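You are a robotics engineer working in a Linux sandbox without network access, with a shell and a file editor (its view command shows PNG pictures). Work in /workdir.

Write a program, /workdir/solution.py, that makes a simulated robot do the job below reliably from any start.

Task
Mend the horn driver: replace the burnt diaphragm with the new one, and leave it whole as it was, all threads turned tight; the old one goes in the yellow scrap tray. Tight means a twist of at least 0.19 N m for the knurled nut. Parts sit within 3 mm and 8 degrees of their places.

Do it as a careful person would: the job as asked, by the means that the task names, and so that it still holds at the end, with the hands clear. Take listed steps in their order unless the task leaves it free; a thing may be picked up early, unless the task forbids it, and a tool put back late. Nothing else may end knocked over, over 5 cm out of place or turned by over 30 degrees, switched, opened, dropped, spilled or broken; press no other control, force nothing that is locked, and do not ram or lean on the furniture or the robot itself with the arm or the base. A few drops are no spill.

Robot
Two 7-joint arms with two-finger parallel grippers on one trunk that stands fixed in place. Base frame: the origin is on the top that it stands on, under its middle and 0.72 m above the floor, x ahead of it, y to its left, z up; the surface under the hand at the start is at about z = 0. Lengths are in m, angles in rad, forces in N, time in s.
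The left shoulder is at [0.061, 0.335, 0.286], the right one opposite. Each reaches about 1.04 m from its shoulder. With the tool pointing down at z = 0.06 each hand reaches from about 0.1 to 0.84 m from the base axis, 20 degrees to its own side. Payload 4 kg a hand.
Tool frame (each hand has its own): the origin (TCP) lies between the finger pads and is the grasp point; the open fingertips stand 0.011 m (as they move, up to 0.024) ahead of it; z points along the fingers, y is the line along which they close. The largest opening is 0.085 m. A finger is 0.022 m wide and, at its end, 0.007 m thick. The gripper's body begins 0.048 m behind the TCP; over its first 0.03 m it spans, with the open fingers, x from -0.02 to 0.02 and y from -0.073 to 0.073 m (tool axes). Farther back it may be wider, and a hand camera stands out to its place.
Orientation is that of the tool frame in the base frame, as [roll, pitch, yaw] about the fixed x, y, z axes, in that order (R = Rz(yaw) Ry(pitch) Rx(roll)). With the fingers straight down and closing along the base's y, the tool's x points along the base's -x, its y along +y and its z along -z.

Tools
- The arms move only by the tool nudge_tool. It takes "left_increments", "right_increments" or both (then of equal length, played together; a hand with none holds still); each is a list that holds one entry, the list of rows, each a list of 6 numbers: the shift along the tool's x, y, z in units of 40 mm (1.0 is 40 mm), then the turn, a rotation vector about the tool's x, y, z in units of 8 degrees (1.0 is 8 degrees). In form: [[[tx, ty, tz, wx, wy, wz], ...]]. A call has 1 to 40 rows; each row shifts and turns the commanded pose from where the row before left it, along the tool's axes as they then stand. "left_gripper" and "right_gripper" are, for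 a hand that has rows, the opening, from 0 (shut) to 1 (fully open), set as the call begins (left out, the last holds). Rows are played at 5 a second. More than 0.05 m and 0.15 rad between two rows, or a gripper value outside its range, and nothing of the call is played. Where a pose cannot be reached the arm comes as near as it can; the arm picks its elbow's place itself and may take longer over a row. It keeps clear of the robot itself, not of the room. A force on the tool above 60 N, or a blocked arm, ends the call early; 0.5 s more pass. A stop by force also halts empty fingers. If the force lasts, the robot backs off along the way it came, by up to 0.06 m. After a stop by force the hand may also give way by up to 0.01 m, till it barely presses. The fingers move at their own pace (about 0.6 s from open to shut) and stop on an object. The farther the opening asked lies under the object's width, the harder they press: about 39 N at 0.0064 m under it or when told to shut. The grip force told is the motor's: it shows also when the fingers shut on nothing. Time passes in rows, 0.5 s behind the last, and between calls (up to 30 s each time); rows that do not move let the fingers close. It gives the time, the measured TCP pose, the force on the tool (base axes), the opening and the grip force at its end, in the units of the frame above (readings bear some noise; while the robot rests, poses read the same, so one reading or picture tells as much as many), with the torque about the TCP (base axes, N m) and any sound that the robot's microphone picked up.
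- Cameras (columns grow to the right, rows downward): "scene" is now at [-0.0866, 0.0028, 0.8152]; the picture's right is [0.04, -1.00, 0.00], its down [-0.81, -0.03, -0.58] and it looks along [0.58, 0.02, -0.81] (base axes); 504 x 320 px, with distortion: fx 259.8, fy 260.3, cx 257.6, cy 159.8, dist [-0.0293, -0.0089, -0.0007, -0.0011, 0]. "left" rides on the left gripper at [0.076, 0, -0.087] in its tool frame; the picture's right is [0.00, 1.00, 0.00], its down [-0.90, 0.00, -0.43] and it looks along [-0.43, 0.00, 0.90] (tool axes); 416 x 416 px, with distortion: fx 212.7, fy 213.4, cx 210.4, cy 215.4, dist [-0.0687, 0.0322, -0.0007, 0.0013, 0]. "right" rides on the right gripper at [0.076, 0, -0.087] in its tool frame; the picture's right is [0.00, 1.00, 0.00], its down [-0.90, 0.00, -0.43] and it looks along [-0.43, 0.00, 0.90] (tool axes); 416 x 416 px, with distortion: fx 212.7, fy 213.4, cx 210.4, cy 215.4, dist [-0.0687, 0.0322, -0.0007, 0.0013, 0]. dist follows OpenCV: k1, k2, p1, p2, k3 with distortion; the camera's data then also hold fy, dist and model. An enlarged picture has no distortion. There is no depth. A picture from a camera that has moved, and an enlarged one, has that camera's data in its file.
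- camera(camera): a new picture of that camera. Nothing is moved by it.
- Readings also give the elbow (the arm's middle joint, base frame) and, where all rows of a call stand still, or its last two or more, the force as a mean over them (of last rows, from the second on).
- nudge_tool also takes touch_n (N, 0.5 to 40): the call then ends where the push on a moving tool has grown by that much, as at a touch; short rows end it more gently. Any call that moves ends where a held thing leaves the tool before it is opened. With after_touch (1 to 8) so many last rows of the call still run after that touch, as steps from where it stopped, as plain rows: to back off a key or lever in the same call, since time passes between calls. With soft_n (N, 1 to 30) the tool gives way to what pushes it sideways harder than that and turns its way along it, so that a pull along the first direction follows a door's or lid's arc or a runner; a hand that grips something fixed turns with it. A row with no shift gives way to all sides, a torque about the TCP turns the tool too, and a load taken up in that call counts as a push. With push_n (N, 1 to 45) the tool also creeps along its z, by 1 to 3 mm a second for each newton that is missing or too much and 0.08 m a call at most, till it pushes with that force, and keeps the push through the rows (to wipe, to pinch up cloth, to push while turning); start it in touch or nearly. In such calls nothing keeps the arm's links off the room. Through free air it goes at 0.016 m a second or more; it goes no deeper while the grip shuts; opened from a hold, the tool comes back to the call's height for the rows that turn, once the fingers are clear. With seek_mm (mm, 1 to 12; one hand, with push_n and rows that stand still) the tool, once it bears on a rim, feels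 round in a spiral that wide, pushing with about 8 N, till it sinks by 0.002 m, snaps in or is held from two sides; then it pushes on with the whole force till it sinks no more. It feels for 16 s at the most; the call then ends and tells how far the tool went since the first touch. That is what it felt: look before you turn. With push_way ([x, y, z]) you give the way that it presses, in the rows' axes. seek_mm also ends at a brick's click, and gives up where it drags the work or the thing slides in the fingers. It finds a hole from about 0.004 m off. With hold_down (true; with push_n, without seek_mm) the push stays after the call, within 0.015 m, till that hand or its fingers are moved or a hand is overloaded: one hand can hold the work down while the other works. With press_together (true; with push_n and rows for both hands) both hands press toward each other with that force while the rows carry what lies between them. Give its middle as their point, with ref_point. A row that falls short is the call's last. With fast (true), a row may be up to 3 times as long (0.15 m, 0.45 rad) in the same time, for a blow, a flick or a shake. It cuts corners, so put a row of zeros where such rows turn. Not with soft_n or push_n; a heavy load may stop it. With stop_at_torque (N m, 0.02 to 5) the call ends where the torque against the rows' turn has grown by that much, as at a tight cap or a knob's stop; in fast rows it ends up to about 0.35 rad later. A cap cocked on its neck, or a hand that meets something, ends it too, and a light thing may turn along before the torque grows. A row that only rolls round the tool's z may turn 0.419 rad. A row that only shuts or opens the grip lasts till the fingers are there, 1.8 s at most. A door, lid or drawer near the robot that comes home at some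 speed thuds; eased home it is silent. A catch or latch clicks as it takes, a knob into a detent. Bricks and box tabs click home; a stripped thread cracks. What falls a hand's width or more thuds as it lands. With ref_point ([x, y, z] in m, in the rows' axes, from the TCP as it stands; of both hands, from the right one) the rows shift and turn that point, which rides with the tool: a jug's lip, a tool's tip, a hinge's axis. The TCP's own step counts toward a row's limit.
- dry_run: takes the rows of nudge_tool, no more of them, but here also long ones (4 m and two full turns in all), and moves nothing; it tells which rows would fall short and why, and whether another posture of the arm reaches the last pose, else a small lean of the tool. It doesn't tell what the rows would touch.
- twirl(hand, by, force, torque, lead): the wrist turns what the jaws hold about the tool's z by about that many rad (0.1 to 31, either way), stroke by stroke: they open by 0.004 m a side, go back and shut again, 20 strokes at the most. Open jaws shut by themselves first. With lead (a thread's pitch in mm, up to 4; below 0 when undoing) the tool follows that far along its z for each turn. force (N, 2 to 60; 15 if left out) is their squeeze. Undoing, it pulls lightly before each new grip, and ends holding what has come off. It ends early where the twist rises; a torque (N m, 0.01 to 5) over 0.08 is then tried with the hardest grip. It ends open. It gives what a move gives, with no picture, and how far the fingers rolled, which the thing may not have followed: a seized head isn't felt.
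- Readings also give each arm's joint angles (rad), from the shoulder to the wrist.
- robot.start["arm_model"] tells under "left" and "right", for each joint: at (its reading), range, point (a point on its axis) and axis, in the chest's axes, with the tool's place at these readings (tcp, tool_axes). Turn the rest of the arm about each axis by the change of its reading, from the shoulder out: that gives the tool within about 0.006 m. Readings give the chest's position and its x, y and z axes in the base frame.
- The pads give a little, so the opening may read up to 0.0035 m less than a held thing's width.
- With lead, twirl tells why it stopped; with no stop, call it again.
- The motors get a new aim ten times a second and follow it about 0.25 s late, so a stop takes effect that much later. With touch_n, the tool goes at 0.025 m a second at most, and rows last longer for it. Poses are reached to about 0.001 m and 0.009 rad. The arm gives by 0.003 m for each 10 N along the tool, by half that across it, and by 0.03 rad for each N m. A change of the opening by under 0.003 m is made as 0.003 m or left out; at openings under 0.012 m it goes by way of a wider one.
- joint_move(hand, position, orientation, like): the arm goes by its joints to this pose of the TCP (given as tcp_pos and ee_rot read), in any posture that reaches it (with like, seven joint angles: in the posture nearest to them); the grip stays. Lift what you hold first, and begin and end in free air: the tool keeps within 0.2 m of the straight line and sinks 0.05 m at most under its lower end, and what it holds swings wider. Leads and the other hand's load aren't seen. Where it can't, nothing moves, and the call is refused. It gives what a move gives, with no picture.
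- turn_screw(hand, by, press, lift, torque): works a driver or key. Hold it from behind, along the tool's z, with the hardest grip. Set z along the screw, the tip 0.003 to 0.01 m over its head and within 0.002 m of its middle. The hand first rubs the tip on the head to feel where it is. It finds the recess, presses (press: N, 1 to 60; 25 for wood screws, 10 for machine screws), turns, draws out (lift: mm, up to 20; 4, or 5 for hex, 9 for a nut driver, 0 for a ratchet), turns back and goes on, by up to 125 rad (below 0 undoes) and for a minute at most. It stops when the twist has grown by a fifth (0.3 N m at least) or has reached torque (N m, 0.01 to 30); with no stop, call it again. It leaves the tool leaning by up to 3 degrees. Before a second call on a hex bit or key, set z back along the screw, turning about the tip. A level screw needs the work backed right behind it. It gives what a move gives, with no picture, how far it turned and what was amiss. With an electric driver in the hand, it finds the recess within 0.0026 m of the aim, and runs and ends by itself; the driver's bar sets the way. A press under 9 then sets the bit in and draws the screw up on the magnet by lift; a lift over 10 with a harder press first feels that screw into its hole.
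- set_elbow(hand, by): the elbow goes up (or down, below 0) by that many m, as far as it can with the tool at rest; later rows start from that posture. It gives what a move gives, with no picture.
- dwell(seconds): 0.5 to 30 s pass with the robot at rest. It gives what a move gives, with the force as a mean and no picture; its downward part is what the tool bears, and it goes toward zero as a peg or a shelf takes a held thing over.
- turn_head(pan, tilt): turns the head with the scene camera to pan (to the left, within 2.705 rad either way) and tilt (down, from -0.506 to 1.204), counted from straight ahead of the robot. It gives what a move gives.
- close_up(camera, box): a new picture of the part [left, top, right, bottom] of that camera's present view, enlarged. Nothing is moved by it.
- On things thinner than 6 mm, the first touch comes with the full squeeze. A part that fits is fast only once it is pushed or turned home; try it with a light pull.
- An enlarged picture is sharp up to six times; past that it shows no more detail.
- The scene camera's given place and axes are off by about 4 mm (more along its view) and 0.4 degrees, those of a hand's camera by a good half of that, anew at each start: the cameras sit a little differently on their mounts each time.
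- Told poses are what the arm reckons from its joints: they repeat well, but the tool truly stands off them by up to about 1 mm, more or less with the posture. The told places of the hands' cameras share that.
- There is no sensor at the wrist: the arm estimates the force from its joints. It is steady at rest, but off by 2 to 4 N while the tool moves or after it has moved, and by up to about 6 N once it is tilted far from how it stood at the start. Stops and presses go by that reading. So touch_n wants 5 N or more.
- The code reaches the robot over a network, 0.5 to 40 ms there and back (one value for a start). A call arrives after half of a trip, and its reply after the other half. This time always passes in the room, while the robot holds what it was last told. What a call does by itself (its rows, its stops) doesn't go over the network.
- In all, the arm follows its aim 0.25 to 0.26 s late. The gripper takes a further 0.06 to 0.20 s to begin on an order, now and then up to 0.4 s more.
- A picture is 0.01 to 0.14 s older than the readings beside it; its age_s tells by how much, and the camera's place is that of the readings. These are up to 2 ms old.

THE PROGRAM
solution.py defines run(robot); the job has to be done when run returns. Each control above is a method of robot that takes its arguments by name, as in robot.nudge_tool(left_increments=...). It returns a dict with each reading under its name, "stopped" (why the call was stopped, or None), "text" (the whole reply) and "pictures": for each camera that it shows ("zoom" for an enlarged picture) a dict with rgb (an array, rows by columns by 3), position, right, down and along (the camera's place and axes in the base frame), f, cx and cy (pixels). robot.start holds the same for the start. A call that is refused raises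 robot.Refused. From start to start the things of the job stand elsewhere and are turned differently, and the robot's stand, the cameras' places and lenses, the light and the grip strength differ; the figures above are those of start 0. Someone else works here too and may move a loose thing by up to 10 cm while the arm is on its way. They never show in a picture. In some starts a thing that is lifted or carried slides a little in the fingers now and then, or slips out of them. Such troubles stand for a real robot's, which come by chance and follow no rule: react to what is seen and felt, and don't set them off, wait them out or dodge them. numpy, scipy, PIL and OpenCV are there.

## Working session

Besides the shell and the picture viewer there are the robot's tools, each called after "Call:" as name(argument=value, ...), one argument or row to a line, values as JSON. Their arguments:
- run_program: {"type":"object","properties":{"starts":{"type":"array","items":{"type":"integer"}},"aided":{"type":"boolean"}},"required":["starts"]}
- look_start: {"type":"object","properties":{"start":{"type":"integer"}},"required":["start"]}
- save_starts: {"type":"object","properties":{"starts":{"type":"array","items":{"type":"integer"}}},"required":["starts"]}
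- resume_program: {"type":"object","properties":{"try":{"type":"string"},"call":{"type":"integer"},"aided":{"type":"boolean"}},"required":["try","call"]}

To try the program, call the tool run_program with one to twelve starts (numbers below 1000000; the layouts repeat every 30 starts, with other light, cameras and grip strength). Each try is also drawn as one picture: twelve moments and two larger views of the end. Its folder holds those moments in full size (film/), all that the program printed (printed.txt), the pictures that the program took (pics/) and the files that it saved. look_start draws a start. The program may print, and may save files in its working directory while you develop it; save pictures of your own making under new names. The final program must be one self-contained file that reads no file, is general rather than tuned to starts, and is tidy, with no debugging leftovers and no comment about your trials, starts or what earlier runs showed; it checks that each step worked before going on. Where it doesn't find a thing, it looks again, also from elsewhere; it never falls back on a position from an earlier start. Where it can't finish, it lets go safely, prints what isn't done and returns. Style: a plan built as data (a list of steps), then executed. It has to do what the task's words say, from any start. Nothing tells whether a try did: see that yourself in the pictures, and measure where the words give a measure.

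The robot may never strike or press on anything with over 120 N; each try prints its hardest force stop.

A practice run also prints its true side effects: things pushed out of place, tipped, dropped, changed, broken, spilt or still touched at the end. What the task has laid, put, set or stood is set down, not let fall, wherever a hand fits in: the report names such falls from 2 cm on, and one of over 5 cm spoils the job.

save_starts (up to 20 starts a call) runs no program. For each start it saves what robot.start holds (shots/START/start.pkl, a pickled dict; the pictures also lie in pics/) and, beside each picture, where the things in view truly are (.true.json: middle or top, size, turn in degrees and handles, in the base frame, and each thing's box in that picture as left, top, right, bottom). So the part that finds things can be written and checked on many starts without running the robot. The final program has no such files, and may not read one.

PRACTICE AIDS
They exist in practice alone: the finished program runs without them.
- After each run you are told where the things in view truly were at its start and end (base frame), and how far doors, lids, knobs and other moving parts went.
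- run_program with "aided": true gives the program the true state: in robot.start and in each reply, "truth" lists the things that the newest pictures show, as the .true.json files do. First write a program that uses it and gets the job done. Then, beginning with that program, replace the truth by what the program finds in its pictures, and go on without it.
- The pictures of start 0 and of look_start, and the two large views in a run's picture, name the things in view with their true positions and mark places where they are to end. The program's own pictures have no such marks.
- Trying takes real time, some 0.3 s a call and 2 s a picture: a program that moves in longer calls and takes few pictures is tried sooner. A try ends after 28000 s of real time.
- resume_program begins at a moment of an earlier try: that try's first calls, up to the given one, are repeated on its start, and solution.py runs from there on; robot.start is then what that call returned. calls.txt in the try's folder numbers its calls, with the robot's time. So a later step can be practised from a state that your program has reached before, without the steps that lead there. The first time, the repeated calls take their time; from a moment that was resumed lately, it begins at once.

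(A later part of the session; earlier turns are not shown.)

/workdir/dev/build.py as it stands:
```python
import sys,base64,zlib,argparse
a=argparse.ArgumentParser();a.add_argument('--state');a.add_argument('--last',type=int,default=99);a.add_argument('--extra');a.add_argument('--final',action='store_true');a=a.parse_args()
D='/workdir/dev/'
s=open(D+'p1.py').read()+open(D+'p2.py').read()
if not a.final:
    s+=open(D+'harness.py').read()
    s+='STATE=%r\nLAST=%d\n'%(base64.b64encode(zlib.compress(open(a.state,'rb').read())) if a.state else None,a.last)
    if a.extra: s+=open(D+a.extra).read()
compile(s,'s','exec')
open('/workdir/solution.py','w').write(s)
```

```bash
cd /workdir/dev; ls; wc -l p1.py p2.py harness.py build.py x5.py; cat p1.py
```

```text
build.py
e1.py
e2.py
e3.py
e4.py
harness.py
lib0.py
lib1.py
mount0.npy
p1.py
p1_v1.py
p1_v2.py
p2.py
p2_v1.py
p2_v2.py
t1.py
t10.py
t11.py
t2.py
t3.py
t4.py
t5.py
t6.py
t7.py
t8.py
t9.py
v0.py
vis.py
x1.py
x2.py
x3.py
x4.py
x5.py
  613 p1.py
  637 p2.py
   88 harness.py
   10 build.py
   31 x5.py
 1379 total
"""Mend the horn driver: take it apart, scrap the burnt diaphragm, rebuild it with the new one.

One hand does the work. Its camera is calibrated on the driver's nuts; after that each part is
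measured where it lies, again in the fingers, and once more where it has been put.
Lengths are in metres. A part's frame lies in the middle of its top face, with x along its length.
"""
from itertools import product

import cv2
import numpy as np
from scipy.ndimage import gaussian_filter1d
from scipy.spatial.transform import Rotation

MM = 1e-3
UP = np.array([0.0, 0.0, 1.0])

# The driver's dimensions. Heights count from the top of the tightened nuts.
STUD_OFFSET = 43 * MM
STUD_TIP = -1 * MM
MAGNET_TOP = -38 * MM
MAT = -78 * MM
BOARD_THICKNESS = 12 * MM
BOARD_MARGIN = 7 * MM
MAGNET_RADIUS = 61 * MM
TRAY_DEPTH = 20 * MM
PITCH = 1 * MM
THREAD_LENGTH = 6 * MM

# Heights of the TCP, counted in the same way.
OVERVIEW = 0.24
CARRY = 0.045
INSPECT = 0.028

SHOULDER = np.array([0.061, 0.335])
EASY_REACH = (0.33, 0.6)    # from the shoulder to the wrist; nearer, the elbow swings far out
WRIST = (0, 0, -0.33)       # in the tool's frame
FULL_GAP = 85 * MM
SQUEEZE = 8 * MM            # how far under a part's width the fingers are told to close
RELEASE = 5 * MM            # how far over its width they open to let it go
NUT_GRIP = 11 * MM          # how far down a nut's side the fingertips reach
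HALF_STROKE = 0.59          # rad; any farther and a finger meets the cover's boss
STROKE_RISE = PITCH * HALF_STROKE / np.pi
TIP_LEAN = 0.63             # rad; twice this carries a nut over its edge
FULL_TWIST = 0.28           # N m; a nut is tight from 0.19 on
ATTEMPTS = 5
FAIR_FIT = 0.55             # share of a contour on edges that will do if the colour is right too
SURE_FIT = 0.72             # share that will do whatever the colour

# How far a fit may stray from its guess: shift along, then turn about, x, y and z.
FREE = (0.02, 0.02, 0.01, 0.2, 0.2, 0.3)
LEVEL = (0.02, 0.02, 0.01, 1e-6, 1e-6, 0.3)


class Trouble(Exception):
    """A step did not work out; it may be tried again."""


# ---------------------------------------------------------------- geometry

def turn(vector):
    return Rotation.from_rotvec(vector).as_matrix()


def turn_vector(matrix):
    return Rotation.from_matrix(matrix).as_rotvec()


def wrap(angle):
    return (angle + np.pi) % (2 * np.pi) - np.pi


class Pose:
    """A frame: its origin, and its axes as the columns of a matrix."""

    def __init__(self, at, axes=np.eye(3)):
        self.at, self.axes = np.array(at, float), np.array(axes, float)

    def __call__(self, points):
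        return np.asarray(points) @ self.axes.T + self.at

    def __matmul__(self, other):
        return Pose(self(other.at), self.axes @ other.axes)

    def inverse(self):
        return Pose(-self.at @ self.axes, self.axes.T)

    def nudged(self, change):
        return Pose(self.at + change[:3], turn(change[3:6]) @ self.axes)

    def change_to(self, other):
        return np.r_[other.at - self.at, turn_vector(other.axes @ self.axes.T)]

    def raised(self, by):
        return Pose(self.at + UP * by, self.axes)

    def at_height(self, z):
        return self.raised(z - self.at[2])

    def spun(self, angle):
        return Pose(self.at, turn(UP * angle) @ self.axes)

    def spun_about(self, other, angle):
        return Pose(other.at + turn(UP * angle) @ (self.at - other.at), self.spun(angle).axes)

    def levelled(self):
        return Pose(self.at).spun(self.yaw)

    def apart(self, other):
        return np.linalg.norm((other.at - self.at)[:2])

    @property
    def yaw(self):
        return np.arctan2(self.axes[1, 0], self.axes[0, 0])

    @property
    def tilt(self):
        return np.arccos(min(1.0, abs(self.axes[2, 2])))


def pointing_down(height, along=0.0):
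    """The tool over a frame's origin, fingers towards it, camera on the side of its x."""
    return Pose((along, 0, height), np.diag([1.0, -1.0, -1.0]))


# ---------------------------------------------------------------- shapes
# A contour has one row for each point: its place, then the direction that leads off the face.

def ring(radius, at=(0, 0, 0), count=32, hole=False):
    angle = np.arange(count) * 2 * np.pi / count
    way = np.column_stack([np.cos(angle), np.sin(angle), np.zeros(count)])
    return np.hstack([way * radius + at, -way if hole else way])


def polygon(corners, z=0.0):
    rows = []
    for a, b in zip(corners, np.roll(corners, -1, 0)):
        length = np.linalg.norm(b - a)
        count = max(1, round(length / (2 * MM)))
        way = np.array([b[1] - a[1], a[0] - b[0], 0]) / length
        rows += [np.r_[a + (b - a) * (i + 0.5) / count, z, way] for i in range(count)]
    return np.array(rows)


def oblong(half_x, half_y, at=(0, 0, 0)):
    corners = np.array([[1, 1], [-1, 1], [-1, -1], [1, -1]]) * [half_x, half_y]
    return polygon(corners + at[:2], at[2])


def drum(radius, start, end):
    """The two rims of a cylinder along x, as plain points."""
    return np.vstack([ring(radius, (0, 0, x))[:, 2::-1] for x in (start, end)])


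def at_studs(contour):
    return np.vstack([contour + [side * STUD_OFFSET, 0, 0, 0, 0, 0] for side in (-1, 1)])


def flange():
    quarter = MM * np.array([(55.6, 0), (55.3, 4.6), (53.6, 8.9), (49.6, 12.9), (41.6, 17.05),
                             (31.3, 20.95), (22.2, 23.7), (14.1, 25.25), (7.3, 25.7), (0, 25.8)])
    half = np.vstack([quarter, (quarter * [-1, 1])[-2:0:-1]])
    return polygon(np.vstack([half, -half]))


def outside(contour, pose, points):
    """How far points lie outside a convex contour at a pose, seen from above; below 0 inside."""
    contour = contour[::1 + len(contour) // 40]
    rim, ways = pose(contour[:, :3])[:, :2], (contour[:, 3:] @ pose.axes.T)[:, :2]
    return (np.asarray(points)[..., :2] @ ways.T - np.sum(rim * ways, 1)).max(-1)


class Shape:
    """A kind of part: its rim, the other edges of its face, its thickness and its colour.

    The colour is a range of log(red / green) and a range of log(green / blue).
    """

    def __init__(self, rim, details, thickness, red, yellow, is_round=False):
        self.rim, self.contour = rim, np.vstack([rim, *details])
        self.thickness, self.is_round = thickness, is_round
        self.colour = np.array([red, yellow])
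        self.radius = np.linalg.norm(rim[:, :2], axis=1).max()
        self.width = np.ptp(rim[:, 1])
        self.spins = np.linspace(0, 2 * np.pi, 12 if is_round else 2, endpoint=False)

    def band(self, offset):
        return self.rim[:, :3] + self.rim[:, 3:] * offset

    def tint(self, rgb):
        """How well colours agree with this shape's, from 0 to 1."""
        ratios = -np.diff(np.log(rgb + 4.0), axis=-1)
        beyond = np.maximum(self.colour[:, 0] - ratios, ratios - self.colour[:, 1]).max(-1)
        return np.clip(1 - beyond / 0.12, 0, 1)


HOLES = at_studs(ring(3.55 * MM, hole=True))
BORE = ring(3.33 * MM, hole=True)
NUT_RIM = ring(12.95 * MM, count=48)
STUD_ENDS = at_studs(ring(2.03 * MM, (0, 0, STUD_TIP)))
STUD_ROW = oblong(STUD_OFFSET + 3 * MM, 3 * MM)
MAGNET = ring(MAGNET_RADIUS)
BOSS = ring(23 * MM)
GRILLE = [oblong(14 * MM, 1 * MM, (0, y * MM, 5 * MM)) for y in (-8, 0, 8)]

BRASS = ((-0.1, 0.7), (0.45, 2.5))
NUT = Shape(NUT_RIM, [BORE], 14 * MM, *BRASS, is_round=True)
UPTURNED_NUT = Shape(NUT_RIM - [0, 0, 4.5 * MM, 0, 0, 0], [ring(7.7 * MM), BORE], 14 * MM, *BRASS, is_round=True)
ROLLED_NUT = Shape(oblong(7 * MM, NUT.radius, (2.25 * MM, 0, 0)), [], NUT.width, *BRASS)   # collar towards x
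COVER = Shape(flange(), [HOLES], 8 * MM, (-0.05, 0.32), (0.05, 0.8))
SPACER = Shape(flange(), [HOLES, ring(19.1 * MM, hole=True)], 8 * MM, (0.7, 2.5), (-0.3, 0.45))
BURNT = Shape(flange(), [HOLES], 8 * MM, (0.38, 1.0), (-0.1, 0.55))
NEW = Shape(flange(), [HOLES], 8 * MM, (-1.2, 0.0), (-1.2, -0.2))
TRAY = Shape(oblong(74.5 * MM, 47 * MM), [], 24 * MM, (0.0, 0.5), (0.7, 3.0))
DRIVER = Shape(at_studs(NUT_RIM), [at_studs(BORE), ring(20 * MM, (0, 0, 4 * MM)), *GRILLE],
               -MAT, *BRASS)


# ---------------------------------------------------------------- vision

class View:
    """A picture with its camera. The mount is the camera's shift and turn from its told place."""

    def __init__(self, picture, mount):
        self.rgb = np.asarray(picture["rgb"], np.float32)
        axes = np.column_stack([picture[key] for key in ("right", "down", "along")])
        self.told = Pose(picture["position"], turn(turn_vector(axes)))
        self.focal = np.array([picture["f"], picture.get("fy", picture["f"])])
        self.middle = np.array([picture["cx"], picture["cy"]])
        self.size = np.array(self.rgb.shape[1::-1])
        self.dist = picture.get("dist")
        self.remount(mount)

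    def remount(self, mount):
        self.pose = self.told @ Pose(mount[:3], turn(mount[3:]))

    def project(self, points):
        local = (np.asarray(points) - self.pose.at) @ self.pose.axes
        flat = local[..., :2] / np.maximum(local[..., 2:], MM)
        if self.dist is not None:
            k1, k2, p1, p2, k3 = self.dist
            x, y = np.moveaxis(np.clip(flat, -1.3, 1.3), -1, 0)
            r2 = x * x + y * y
            radial = 1 + r2 * (k1 + r2 * (k2 + r2 * k3))
            flat = np.stack([x * radial + 2 * p1 * x * y + p2 * (r2 + 2 * x * x),
                             y * radial + 2 * p2 * x * y + p1 * (r2 + 2 * y * y)], -1)
        return flat * self.focal + self.middle

    def shows(self, pixels):
        return np.all((pixels >= 1) & (pixels <= self.size - 2), axis=-1)

    def colours(self, pixels):
        return cv2.remap(self.rgb, np.float32(pixels), None, cv2.INTER_LINEAR,
                         borderMode=cv2.BORDER_REPLICATE)

    def flattened(self, frame, half, cell):
        """The picture redrawn on a frame's plane: colours, what is in view, and the grid."""
        count = int(half / cell)
        x, y = np.meshgrid(*[np.arange(-count, count + 1) * cell] * 2)
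        grid = np.dstack([x, y, np.zeros_like(x)])
        pixels = self.project(frame(grid))
        return self.colours(pixels), self.shows(pixels), grid


class Edges:
    """For each point of a contour, the first clear edge met on the way out from the face."""

    def __init__(self, view, pose, contour, reach):
        points, ways = pose(contour[:, :3]), contour[:, 3:] @ pose.axes.T
        pixels = view.project(points)
        along = view.project(points + np.cross(pose.axes[:, 2], ways) * MM) - pixels
        along /= np.linalg.norm(along, axis=1, keepdims=True) + 1e-9
        normal = along[:, ::-1] * [1, -1]
        outward = np.sum((view.project(points + ways * MM) - pixels) * normal, 1)
        normal *= np.sign(outward)[:, None]
        self.scale = float(np.median(np.abs(outward))) / MM
        self.span = float(np.clip(reach * self.scale, 2.0, 80.0))

        steps = np.arange(-self.span - 2, self.span + 2.01, 0.5)
        line = pixels[:, None] + normal[:, None] * steps[None, :, None]
        profile = np.mean([view.colours(line + along[:, None] * side)
                           for side in (-1.5, -0.5, 0.5, 1.5)], axis=0)
        slope = 2 * np.linalg.norm(gaussian_filter1d(profile, 1.6, axis=1, order=1), axis=2)
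        inner = slope[:, 1:-1] * (np.abs(steps[1:-1]) <= self.span)
        peaks = (inner >= slope[:, :-2]) & (inner > slope[:, 2:])
        peaks &= inner > np.maximum(0.3 * inner.max(1, keepdims=True), 4.0)
        first = peaks.argmax(1) + 1
        a, b, c = (slope[np.arange(len(first)), first + k] for k in (-1, 0, 1))
        offset = steps[first] + 0.25 * (a - c) / np.minimum(a - 2 * b + c, -1e-6)

        shown = view.shows(pixels)
        found = peaks.any(1) & shown
        self.view, self.shown = view, shown.sum()
        self.points, self.normal = contour[found, :3], normal[found]
        self.pixels = (pixels + normal * offset[:, None])[found]

    def misses(self, pose):
        return np.sum((self.view.project(pose(self.points)) - self.pixels) * self.normal, 1)


def solve(misses, start, spread, width):
    """Least squares that discounts misses over the width and keeps the unknowns near zero."""
    x, spread = np.array(start, float), np.asarray(spread)
    for _ in range(4):
        now = misses(x)
        slopes = np.column_stack([(misses(x + 1e-5 * way) - now) / 1e-5 for way in np.eye(len(x))])
        weight = 1 / (1 + (now / width) ** 2) ** 2
        normal = slopes.T @ (slopes * weight[:, None]) + np.diag(spread ** -2.0)
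        x -= np.linalg.solve(normal, slopes.T @ (weight * now) + x / spread ** 2)
    return x


def fit(view, contour, guess, spread, reaches=(5, 3, 2, 1, 0.6, 0.35)):
    """Draw a contour onto a picture's edges, looking ever fewer mm around it.

    Gives the pose and the share of the contour that lies on edges.
    """
    change = np.zeros(6)
    for reach in reaches:
        edges = Edges(view, guess.nudged(change), contour, reach * MM)
        change = solve(lambda x: edges.misses(guess.nudged(x)), change, spread, 0.6 * edges.span)
    pose = guess.nudged(change)
    hits = np.sum(np.abs(edges.misses(pose)) < max(0.9, 0.3 * MM * edges.scale))
    return pose, hits / max(edges.shown, 0.7 * len(contour))


def disc(size):
    return cv2.getStructuringElement(cv2.MORPH_ELLIPSE, (size, size))


def edge_field(rgb):
    """Edge directions as doubled angles, of length near 1 where the edge is clear."""
    smooth = cv2.GaussianBlur(rgb, (0, 0), 0.8)
    gy, gx = np.gradient(smooth, axis=(0, 1))
    xx, yy, xy = (cv2.GaussianBlur(product.sum(2), (0, 0), 1.0)
                  for product in (gx * gx, gy * gy, gx * gy))
    return np.dstack([xx - yy, 2 * xy]) / (xx + yy + 30.0)[..., None]


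def candidates(view, shape, frame, radius, swing=np.pi / 2, count=2):
    """The likeliest poses of a shape on a frame's plane, within a radius of its origin."""
    cell = 1.5 * MM
    margin = int((shape.radius + 6 * MM) / cell) + 1
    rgb, shown, grid = view.flattened(frame, radius + (margin + 1) * cell, cell)
    field = np.float32(np.dstack([edge_field(rgb), shape.tint(rgb)]) * shown[..., None])
    sight = frame.inverse()(view.pose.at)
    points = shape.contour[:, :3] - shape.contour[:, 2:3] * sight / sight[2]
    ways = np.arctan2(shape.contour[:, 4], shape.contour[:, 3])
    angles = [0.0] if shape.is_round else np.linspace(-swing, swing, 2 * int(swing / 0.085) + 1)
    scores = []
    for angle in angles:
        template = np.zeros((2 * margin + 1, 2 * margin + 1, 3), np.float32)
        for where, layer, value in ((points, 0, 0.65 * np.cos(2 * (ways + angle))),
                                    (points, 1, 0.65 * np.sin(2 * (ways + angle))),
                                    (shape.band(-4 * MM), 2, 0.35), (shape.band(5 * MM), 2, -0.2)):
            x, y, _ = np.rint(where @ turn(UP * angle).T / cell).astype(int).T + margin
            np.add.at(template[..., layer], (y, x), value / len(where))
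        scores.append(cv2.matchTemplate(field, template, cv2.TM_CCORR))
    best, which = np.max(scores, 0), np.argmax(scores, 0)
    poses = []
    for _ in range(count):
        _, score, _, (x, y) = cv2.minMaxLoc(best)
        if score > 0.2:
            poses.append(frame @ Pose(grid[y + margin, x + margin]).spun(angles[which[y, x]]))
        cv2.circle(best, (x, y), 12, 0.0, -1)
    return poses


def measure(view, shape, guess, radius, swing=np.pi / 2, spread=FREE, by_colour=False):
    """The pose of a shape that lies near the guess, level or leaning; None if it isn't there."""
    leans = [(0, 0, 0)]
    if spread is FREE:
        leans += [(0, 0.4, 0), (0, -0.4, 0), (0.4, 0, 0), (-0.4, 0, 0)]
    best, best_share = None, FAIR_FIT
    for lean in leans:
        for start in candidates(view, shape, guess @ Pose((0, 0, 0), turn(lean)), radius, swing):
            pose, share = fit(view, shape.contour, start, spread)
            face = view.colours(view.project(pose(shape.band(-4 * MM)))[None])
            coloured = shape.tint(face).mean() > 0.4
            if share > SURE_FIT and (coloured or not by_colour):
                return pose
            if share > best_share and coloured:
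                best, best_share = pose, share
    return best


def measure_rolled_nut(view, floor, radius):
    """The pose of a nut on its side on a frame's plane, and how well it covers the brassy patch there."""
    cell, margin, frame = 0.5 * MM, 42, floor.raised(NUT.radius)
    rgb, shown, grid = view.flattened(frame, radius + (margin + 1) * cell, cell)
    warmth = np.log((rgb[..., 0] + 4) / (rgb[..., 2] + 4))
    brass = cv2.morphologyEx(np.float32(shown & (warmth > np.median(warmth) + 0.4)), cv2.MORPH_CLOSE, disc(15))
    window = np.ones((2 * margin + 1, 2 * margin + 1), np.float32)
    around = cv2.matchTemplate(brass, window, cv2.TM_CCORR)
    sight = frame.inverse()(view.pose.at)
    options = []
    for angle in np.arange(0, 2 * np.pi, 0.07):
        figure = np.zeros_like(window)
        for part in (drum(NUT.radius, -4.75 * MM, 4.75 * MM), drum(7.7 * MM, 0, 9.25 * MM)):
            points = part @ turn(UP * angle).T
            cells = (points - points[:, 2:] * sight / sight[2])[:, :2] / cell + margin
            cv2.fillConvexPoly(figure, cv2.convexHull(np.int32(np.rint(cells))), 1.0)
        shared = cv2.matchTemplate(brass, figure, cv2.TM_CCORR)
        _, share, _, (x, y) = cv2.minMaxLoc(shared / (figure.sum() + around - shared))
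        options.append((frame @ Pose(grid[y + margin, x + margin]).spun(angle).raised(NUT.radius), share))
    return max(options, key=lambda option: option[1])


def measure_loose_nut(view, guess, radius, floor):
    """The pose of a nut and its shape as it lies: upright, upturned or on its side. No pose if unseen."""
    pose, share = measure_rolled_nut(view, floor, radius)
    options = [(min(share, 0.76), pose, ROLLED_NUT) if share > 0.68 else (0.0, None, NUT)]
    for shape in (NUT, UPTURNED_NUT):
        pose = measure(view, shape, guess, radius)
        if pose:
            options.append((fit(view, shape.contour, pose, FREE, (0.35,))[1], pose, shape))
    return max(options, key=lambda option: option[0])[1:]


def measure_studs(view, guess):
    """The driver's pose from the ends of its studs, which may have crept some mm; None if unseen."""
    best, best_share = None, 0.66
    for x, y, swing in sorted(product(range(-3, 4), repeat=3), key=np.linalg.norm):
        start = guess.nudged(np.array([x, y, 0, 0, 0, swing / STUD_OFFSET]) * MM)
        pose, share = fit(view, STUD_ENDS, start, (MM, MM, 0.05 * MM, 1e-6, 1e-6, 0.02), (0.9, 0.6, 0.35))
        if share > best_share:
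            best, best_share = pose.at_height(guess.at[2]), share
        if share > 0.9:
            break
    return best


def outlines(mask):
    return cv2.findContours(mask, cv2.RETR_EXTERNAL, cv2.CHAIN_APPROX_SIMPLE)[0]


def measure_tray(view, frame):
    """The tray's pose on the plane of its rim, from its yellow patch; None if it isn't seen."""
    rgb, shown, grid = view.flattened(frame, 0.33, MM)
    yellow = np.log((rgb[..., 1] + 4) / (rgb[..., 2] + 4)) * shown
    for least in (0.65, 0.8, 0.5, 1.0):
        patch = cv2.morphologyEx(np.uint8(yellow > least), cv2.MORPH_CLOSE, np.ones((5, 5), np.uint8))
        patch = cv2.drawContours(patch, outlines(patch), -1, 1, cv2.FILLED)
        for outline in outlines(cv2.morphologyEx(patch, cv2.MORPH_OPEN, disc(37))):
            x, y = outline[:, 0].T
            middle, sides, angle = cv2.minAreaRect(np.float32(grid[y, x, :2]))
            excess = np.array([max(sides), min(sides)]) - np.ptp(TRAY.rim[:, :2], axis=0)
            if np.all((excess > -5 * MM) & (excess < 15 * MM)):
                pose = frame @ Pose((*middle, 0)).spun(np.radians(angle + 90 * (sides[0] < sides[1])))
                seen_walls = excess * np.clip(pose.inverse()(view.pose.at)[:2] / 0.12, -1, 1)
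                return pose @ Pose((*(-seen_walls / 2), 0))
    return None


def measure_mat(view, frame):
    """The outline of the even patch around the magnet, in the frame of the magnet's foot."""
    rgb, shown, grid = view.flattened(frame, 0.23, 2 * MM)
    shade = cv2.GaussianBlur(np.log(rgb + 10.0), (0, 0), 1.0)
    slope = np.hypot(*np.gradient(shade, axis=(0, 1))).max(2)
    distance = np.linalg.norm(grid, axis=2) - MAGNET_RADIUS
    collar = (distance > 12 * MM) & (distance < 90 * MM) & (np.abs(grid[..., 1]) < 80 * MM) & shown
    off = shade - np.median(shade[collar], axis=0)
    bare = (shown & (slope < 0.035) & (distance > 12 * MM)
            & (np.ptp(off, axis=2) < 0.22) & (np.abs(off.mean(2)) < 0.6))
    bare = cv2.morphologyEx(np.uint8(bare), cv2.MORPH_OPEN, np.ones((5, 5), np.uint8))
    labels = cv2.connectedComponents(bare, connectivity=4)[1]
    near = np.flatnonzero(np.bincount(labels[collar]) > 0.04 * collar.sum())
    points = grid[np.isin(labels, near[near > 0])]
    if len(points) < 5000:
        raise Trouble("no bare mat is seen around the driver")
    low, high = points.min(0), points.max(0)
    return oblong(*(high - low)[:2] / 2, (low + high) / 2)


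class Eye:
    """One of the robot's cameras, on the head or on a hand."""

    def __init__(self, robot, name, hand=None):
        self.robot, self.name, self.hand = robot, name, hand
        self.mount = np.zeros(6)
        self.finder = self.whole()
        self.offset = hand.pose.inverse() @ self.finder.told if hand else None

    def whole(self):
        return View(self.robot.camera(camera=self.name)["pictures"][self.name], self.mount)

    def close_up(self, frame, radius):
        """An enlarged picture of a disc around a frame's origin."""
        finder = self.finder
        if self.hand:
            finder.told = self.hand.pose @ self.offset
            finder.remount(self.mount)
        pixels = np.clip(finder.project(frame(ring(radius)[:, :3])), 0, finder.size)
        low, high = pixels.min(0), pixels.max(0)
        half = finder.size / 2 * np.clip(np.max((high - low) / finder.size), 1 / 6, 0.95)
        middle = np.clip((low + high) / 2, half, finder.size - half)
        box = [int(round(value)) for value in np.r_[middle - half, middle + half]]
        return View(self.robot.close_up(camera=self.name, box=box)["pictures"]["zoom"], self.mount)


# ---------------------------------------------------------------- motion

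def fingertips(gap):
    """How far the fingertips stand ahead of the TCP at an opening."""
    return MM * np.interp(gap / MM, (0, 26, 40, 52, 64, 85), (24.2, 24, 22.6, 20.5, 17.9, 11))


def gripper_outline(width):
    """Points on the outside of the fingers, their links and the body, opened for a part of that width."""
    back = np.array([0, 15, 30, 40, 53, 70, 85, 100, 115, 130])
    half_x = MM * np.interp(back, (0, 30, 53, 85, 100, 130), (11, 13, 20, 22, 38, 42))
    half_y = MM * np.interp(back, (0, 30, 53, 85, 130), (12, 19, 38, 47, 30)) + width / 2
    return np.vstack([np.column_stack([x * half_x, y * half_y, fingertips(width) - back * MM])
                      for x in (-1, 0, 1) for y in (-1, -0.4, 0.4, 1)])


def leaning_on_nut(lean):
    """The tool with its fingertips low at the sides of a nut that lies on a frame's origin."""
    return Pose((0, 0, 8 * MM), turn((0, lean, 0))) @ pointing_down(fingertips(NUT.width))


class Hand:
    """One arm. Rows count from the commanded pose, which the aim keeps track of."""

    def __init__(self, robot, side):
        self.robot, self.side = robot, side
        self.sign = 1 if side == "left" else -1
        self.read(robot.start)
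        self.aim = self.pose

    def read(self, reply):
        def reading(name):
            return np.array(reply[f"{self.side}_{name}"], float)
        axes = Rotation.from_euler("xyz", reading("ee_rot")).as_matrix()
        self.pose = Pose(reading("tcp_pos"), axes)
        self.gap = float(reading("finger_gap"))
        self.force, self.torque = reading("ft_force"), reading("wrist_torque")
        self.wrist = -self.sign * reading("joint angles")[6]
        self.stopped = reply.get("stopped") or ""

    def bearing(self, pose):
        x, y = pose.at[:2] - SHOULDER * [1, self.sign]
        return np.arctan2(y, x)

    def strain(self, points):
        """How far points lie outside the ring that the arm reaches with ease."""
        distance = np.linalg.norm(points[..., :2] - SHOULDER * [1, self.sign], axis=-1)
        return np.abs(distance - np.clip(distance, *EASY_REACH))

    def wrist_at(self, pose):
        """About where the last joint stands at a pose; it can't pass half a turn."""
        return wrap(pose.yaw - self.bearing(pose))

    def play(self, rows, gap=None, **stops):
        """Play rows of metres and radians. Tells whether all of them ran."""
        units = np.repeat([40 * MM, np.radians(8)], 3)
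        for first in range(0, len(rows), 40):
            order = {f"{self.side}_increments": [np.round(rows[first:first + 40] / units, 6).tolist()]}
            if gap is not None:
                order[f"{self.side}_gripper"] = min(1.0, float(gap / FULL_GAP))
            self.read(self.robot.nudge_tool(**order, **stops))
            if self.stopped:
                return False
        return True

    def move(self, *targets, gap=None, pace=35 * MM, rate=0.14, rest=0, trust=0.35, **stops):
        """Set the fingers, then go straight from target to target. Tells whether it got there.

        The trust is how far the aim is drawn to the measured pose afterwards; 0 suits contact.
        """
        rows = [] if gap is None else [np.zeros(6)]
        here = self.aim
        wrist = self.wrist + wrap(self.wrist_at(here) - self.wrist)
        for target in targets:
            start = here
            spin = self.wrist_at(target) + self.bearing(target) - wrist - self.bearing(start)
            if abs(wrap(spin)) < 0.2 and abs(wrist) > 2.8 and abs(self.wrist_at(target)) > 2.8:
                spin = wrap(spin)
            wrist += spin - self.bearing(target) + self.bearing(start)
            change = start.spun(spin).change_to(target)
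            count = int(np.ceil(max(np.linalg.norm(change[:3]) / pace,
                                    (abs(spin) + np.linalg.norm(change[3:])) / rate, 1)))
            for share in np.arange(1, count + 1) / count:
                there = start.spun(spin * share).nudged(change * share)
                step, here = here.inverse() @ there, there
                rows.append(np.r_[step.at, turn_vector(step.axes)])
        if rate > 0.15:
            stops["fast"] = True
        arrived = self.play(np.array(rows + [np.zeros(6)] * rest), gap, **stops)
        slip = here.change_to(self.pose)
        astray = np.linalg.norm(slip[:3]) > 5 * MM or np.linalg.norm(slip[3:]) > 0.08
        self.aim = here.nudged(slip * trust) if arrived else self.pose
        return arrived and not astray

    def grip(self, gap):
        self.play(np.zeros((1, 6)), gap)

    def settle_at(self, target, tolerance=0.4 * MM):
        """Go to a pose in free air and trim until the tool stands there closely."""
        for _ in range(5):
            self.move(target, pace=10 * MM, trust=0.6)
            off = self.pose.change_to(target)
            if np.hypot(*off[:2]) + 0.5 * STUD_OFFSET * abs(off[5]) < tolerance:
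                break

    def feel(self, target, force=7.0, pace=4 * MM):
        """Go towards a pose until something is touched. Gives the distance that was left."""
        way = target.at - self.aim.at
        way /= np.linalg.norm(way) + 1e-9
        arrived = self.move(target, pace=pace, trust=0.0, touch_n=force)
        left = float((target.at - self.pose.at) @ way)
        if not arrived:
            self.aim = Pose(target.at - way * left, target.axes)
        return left
```

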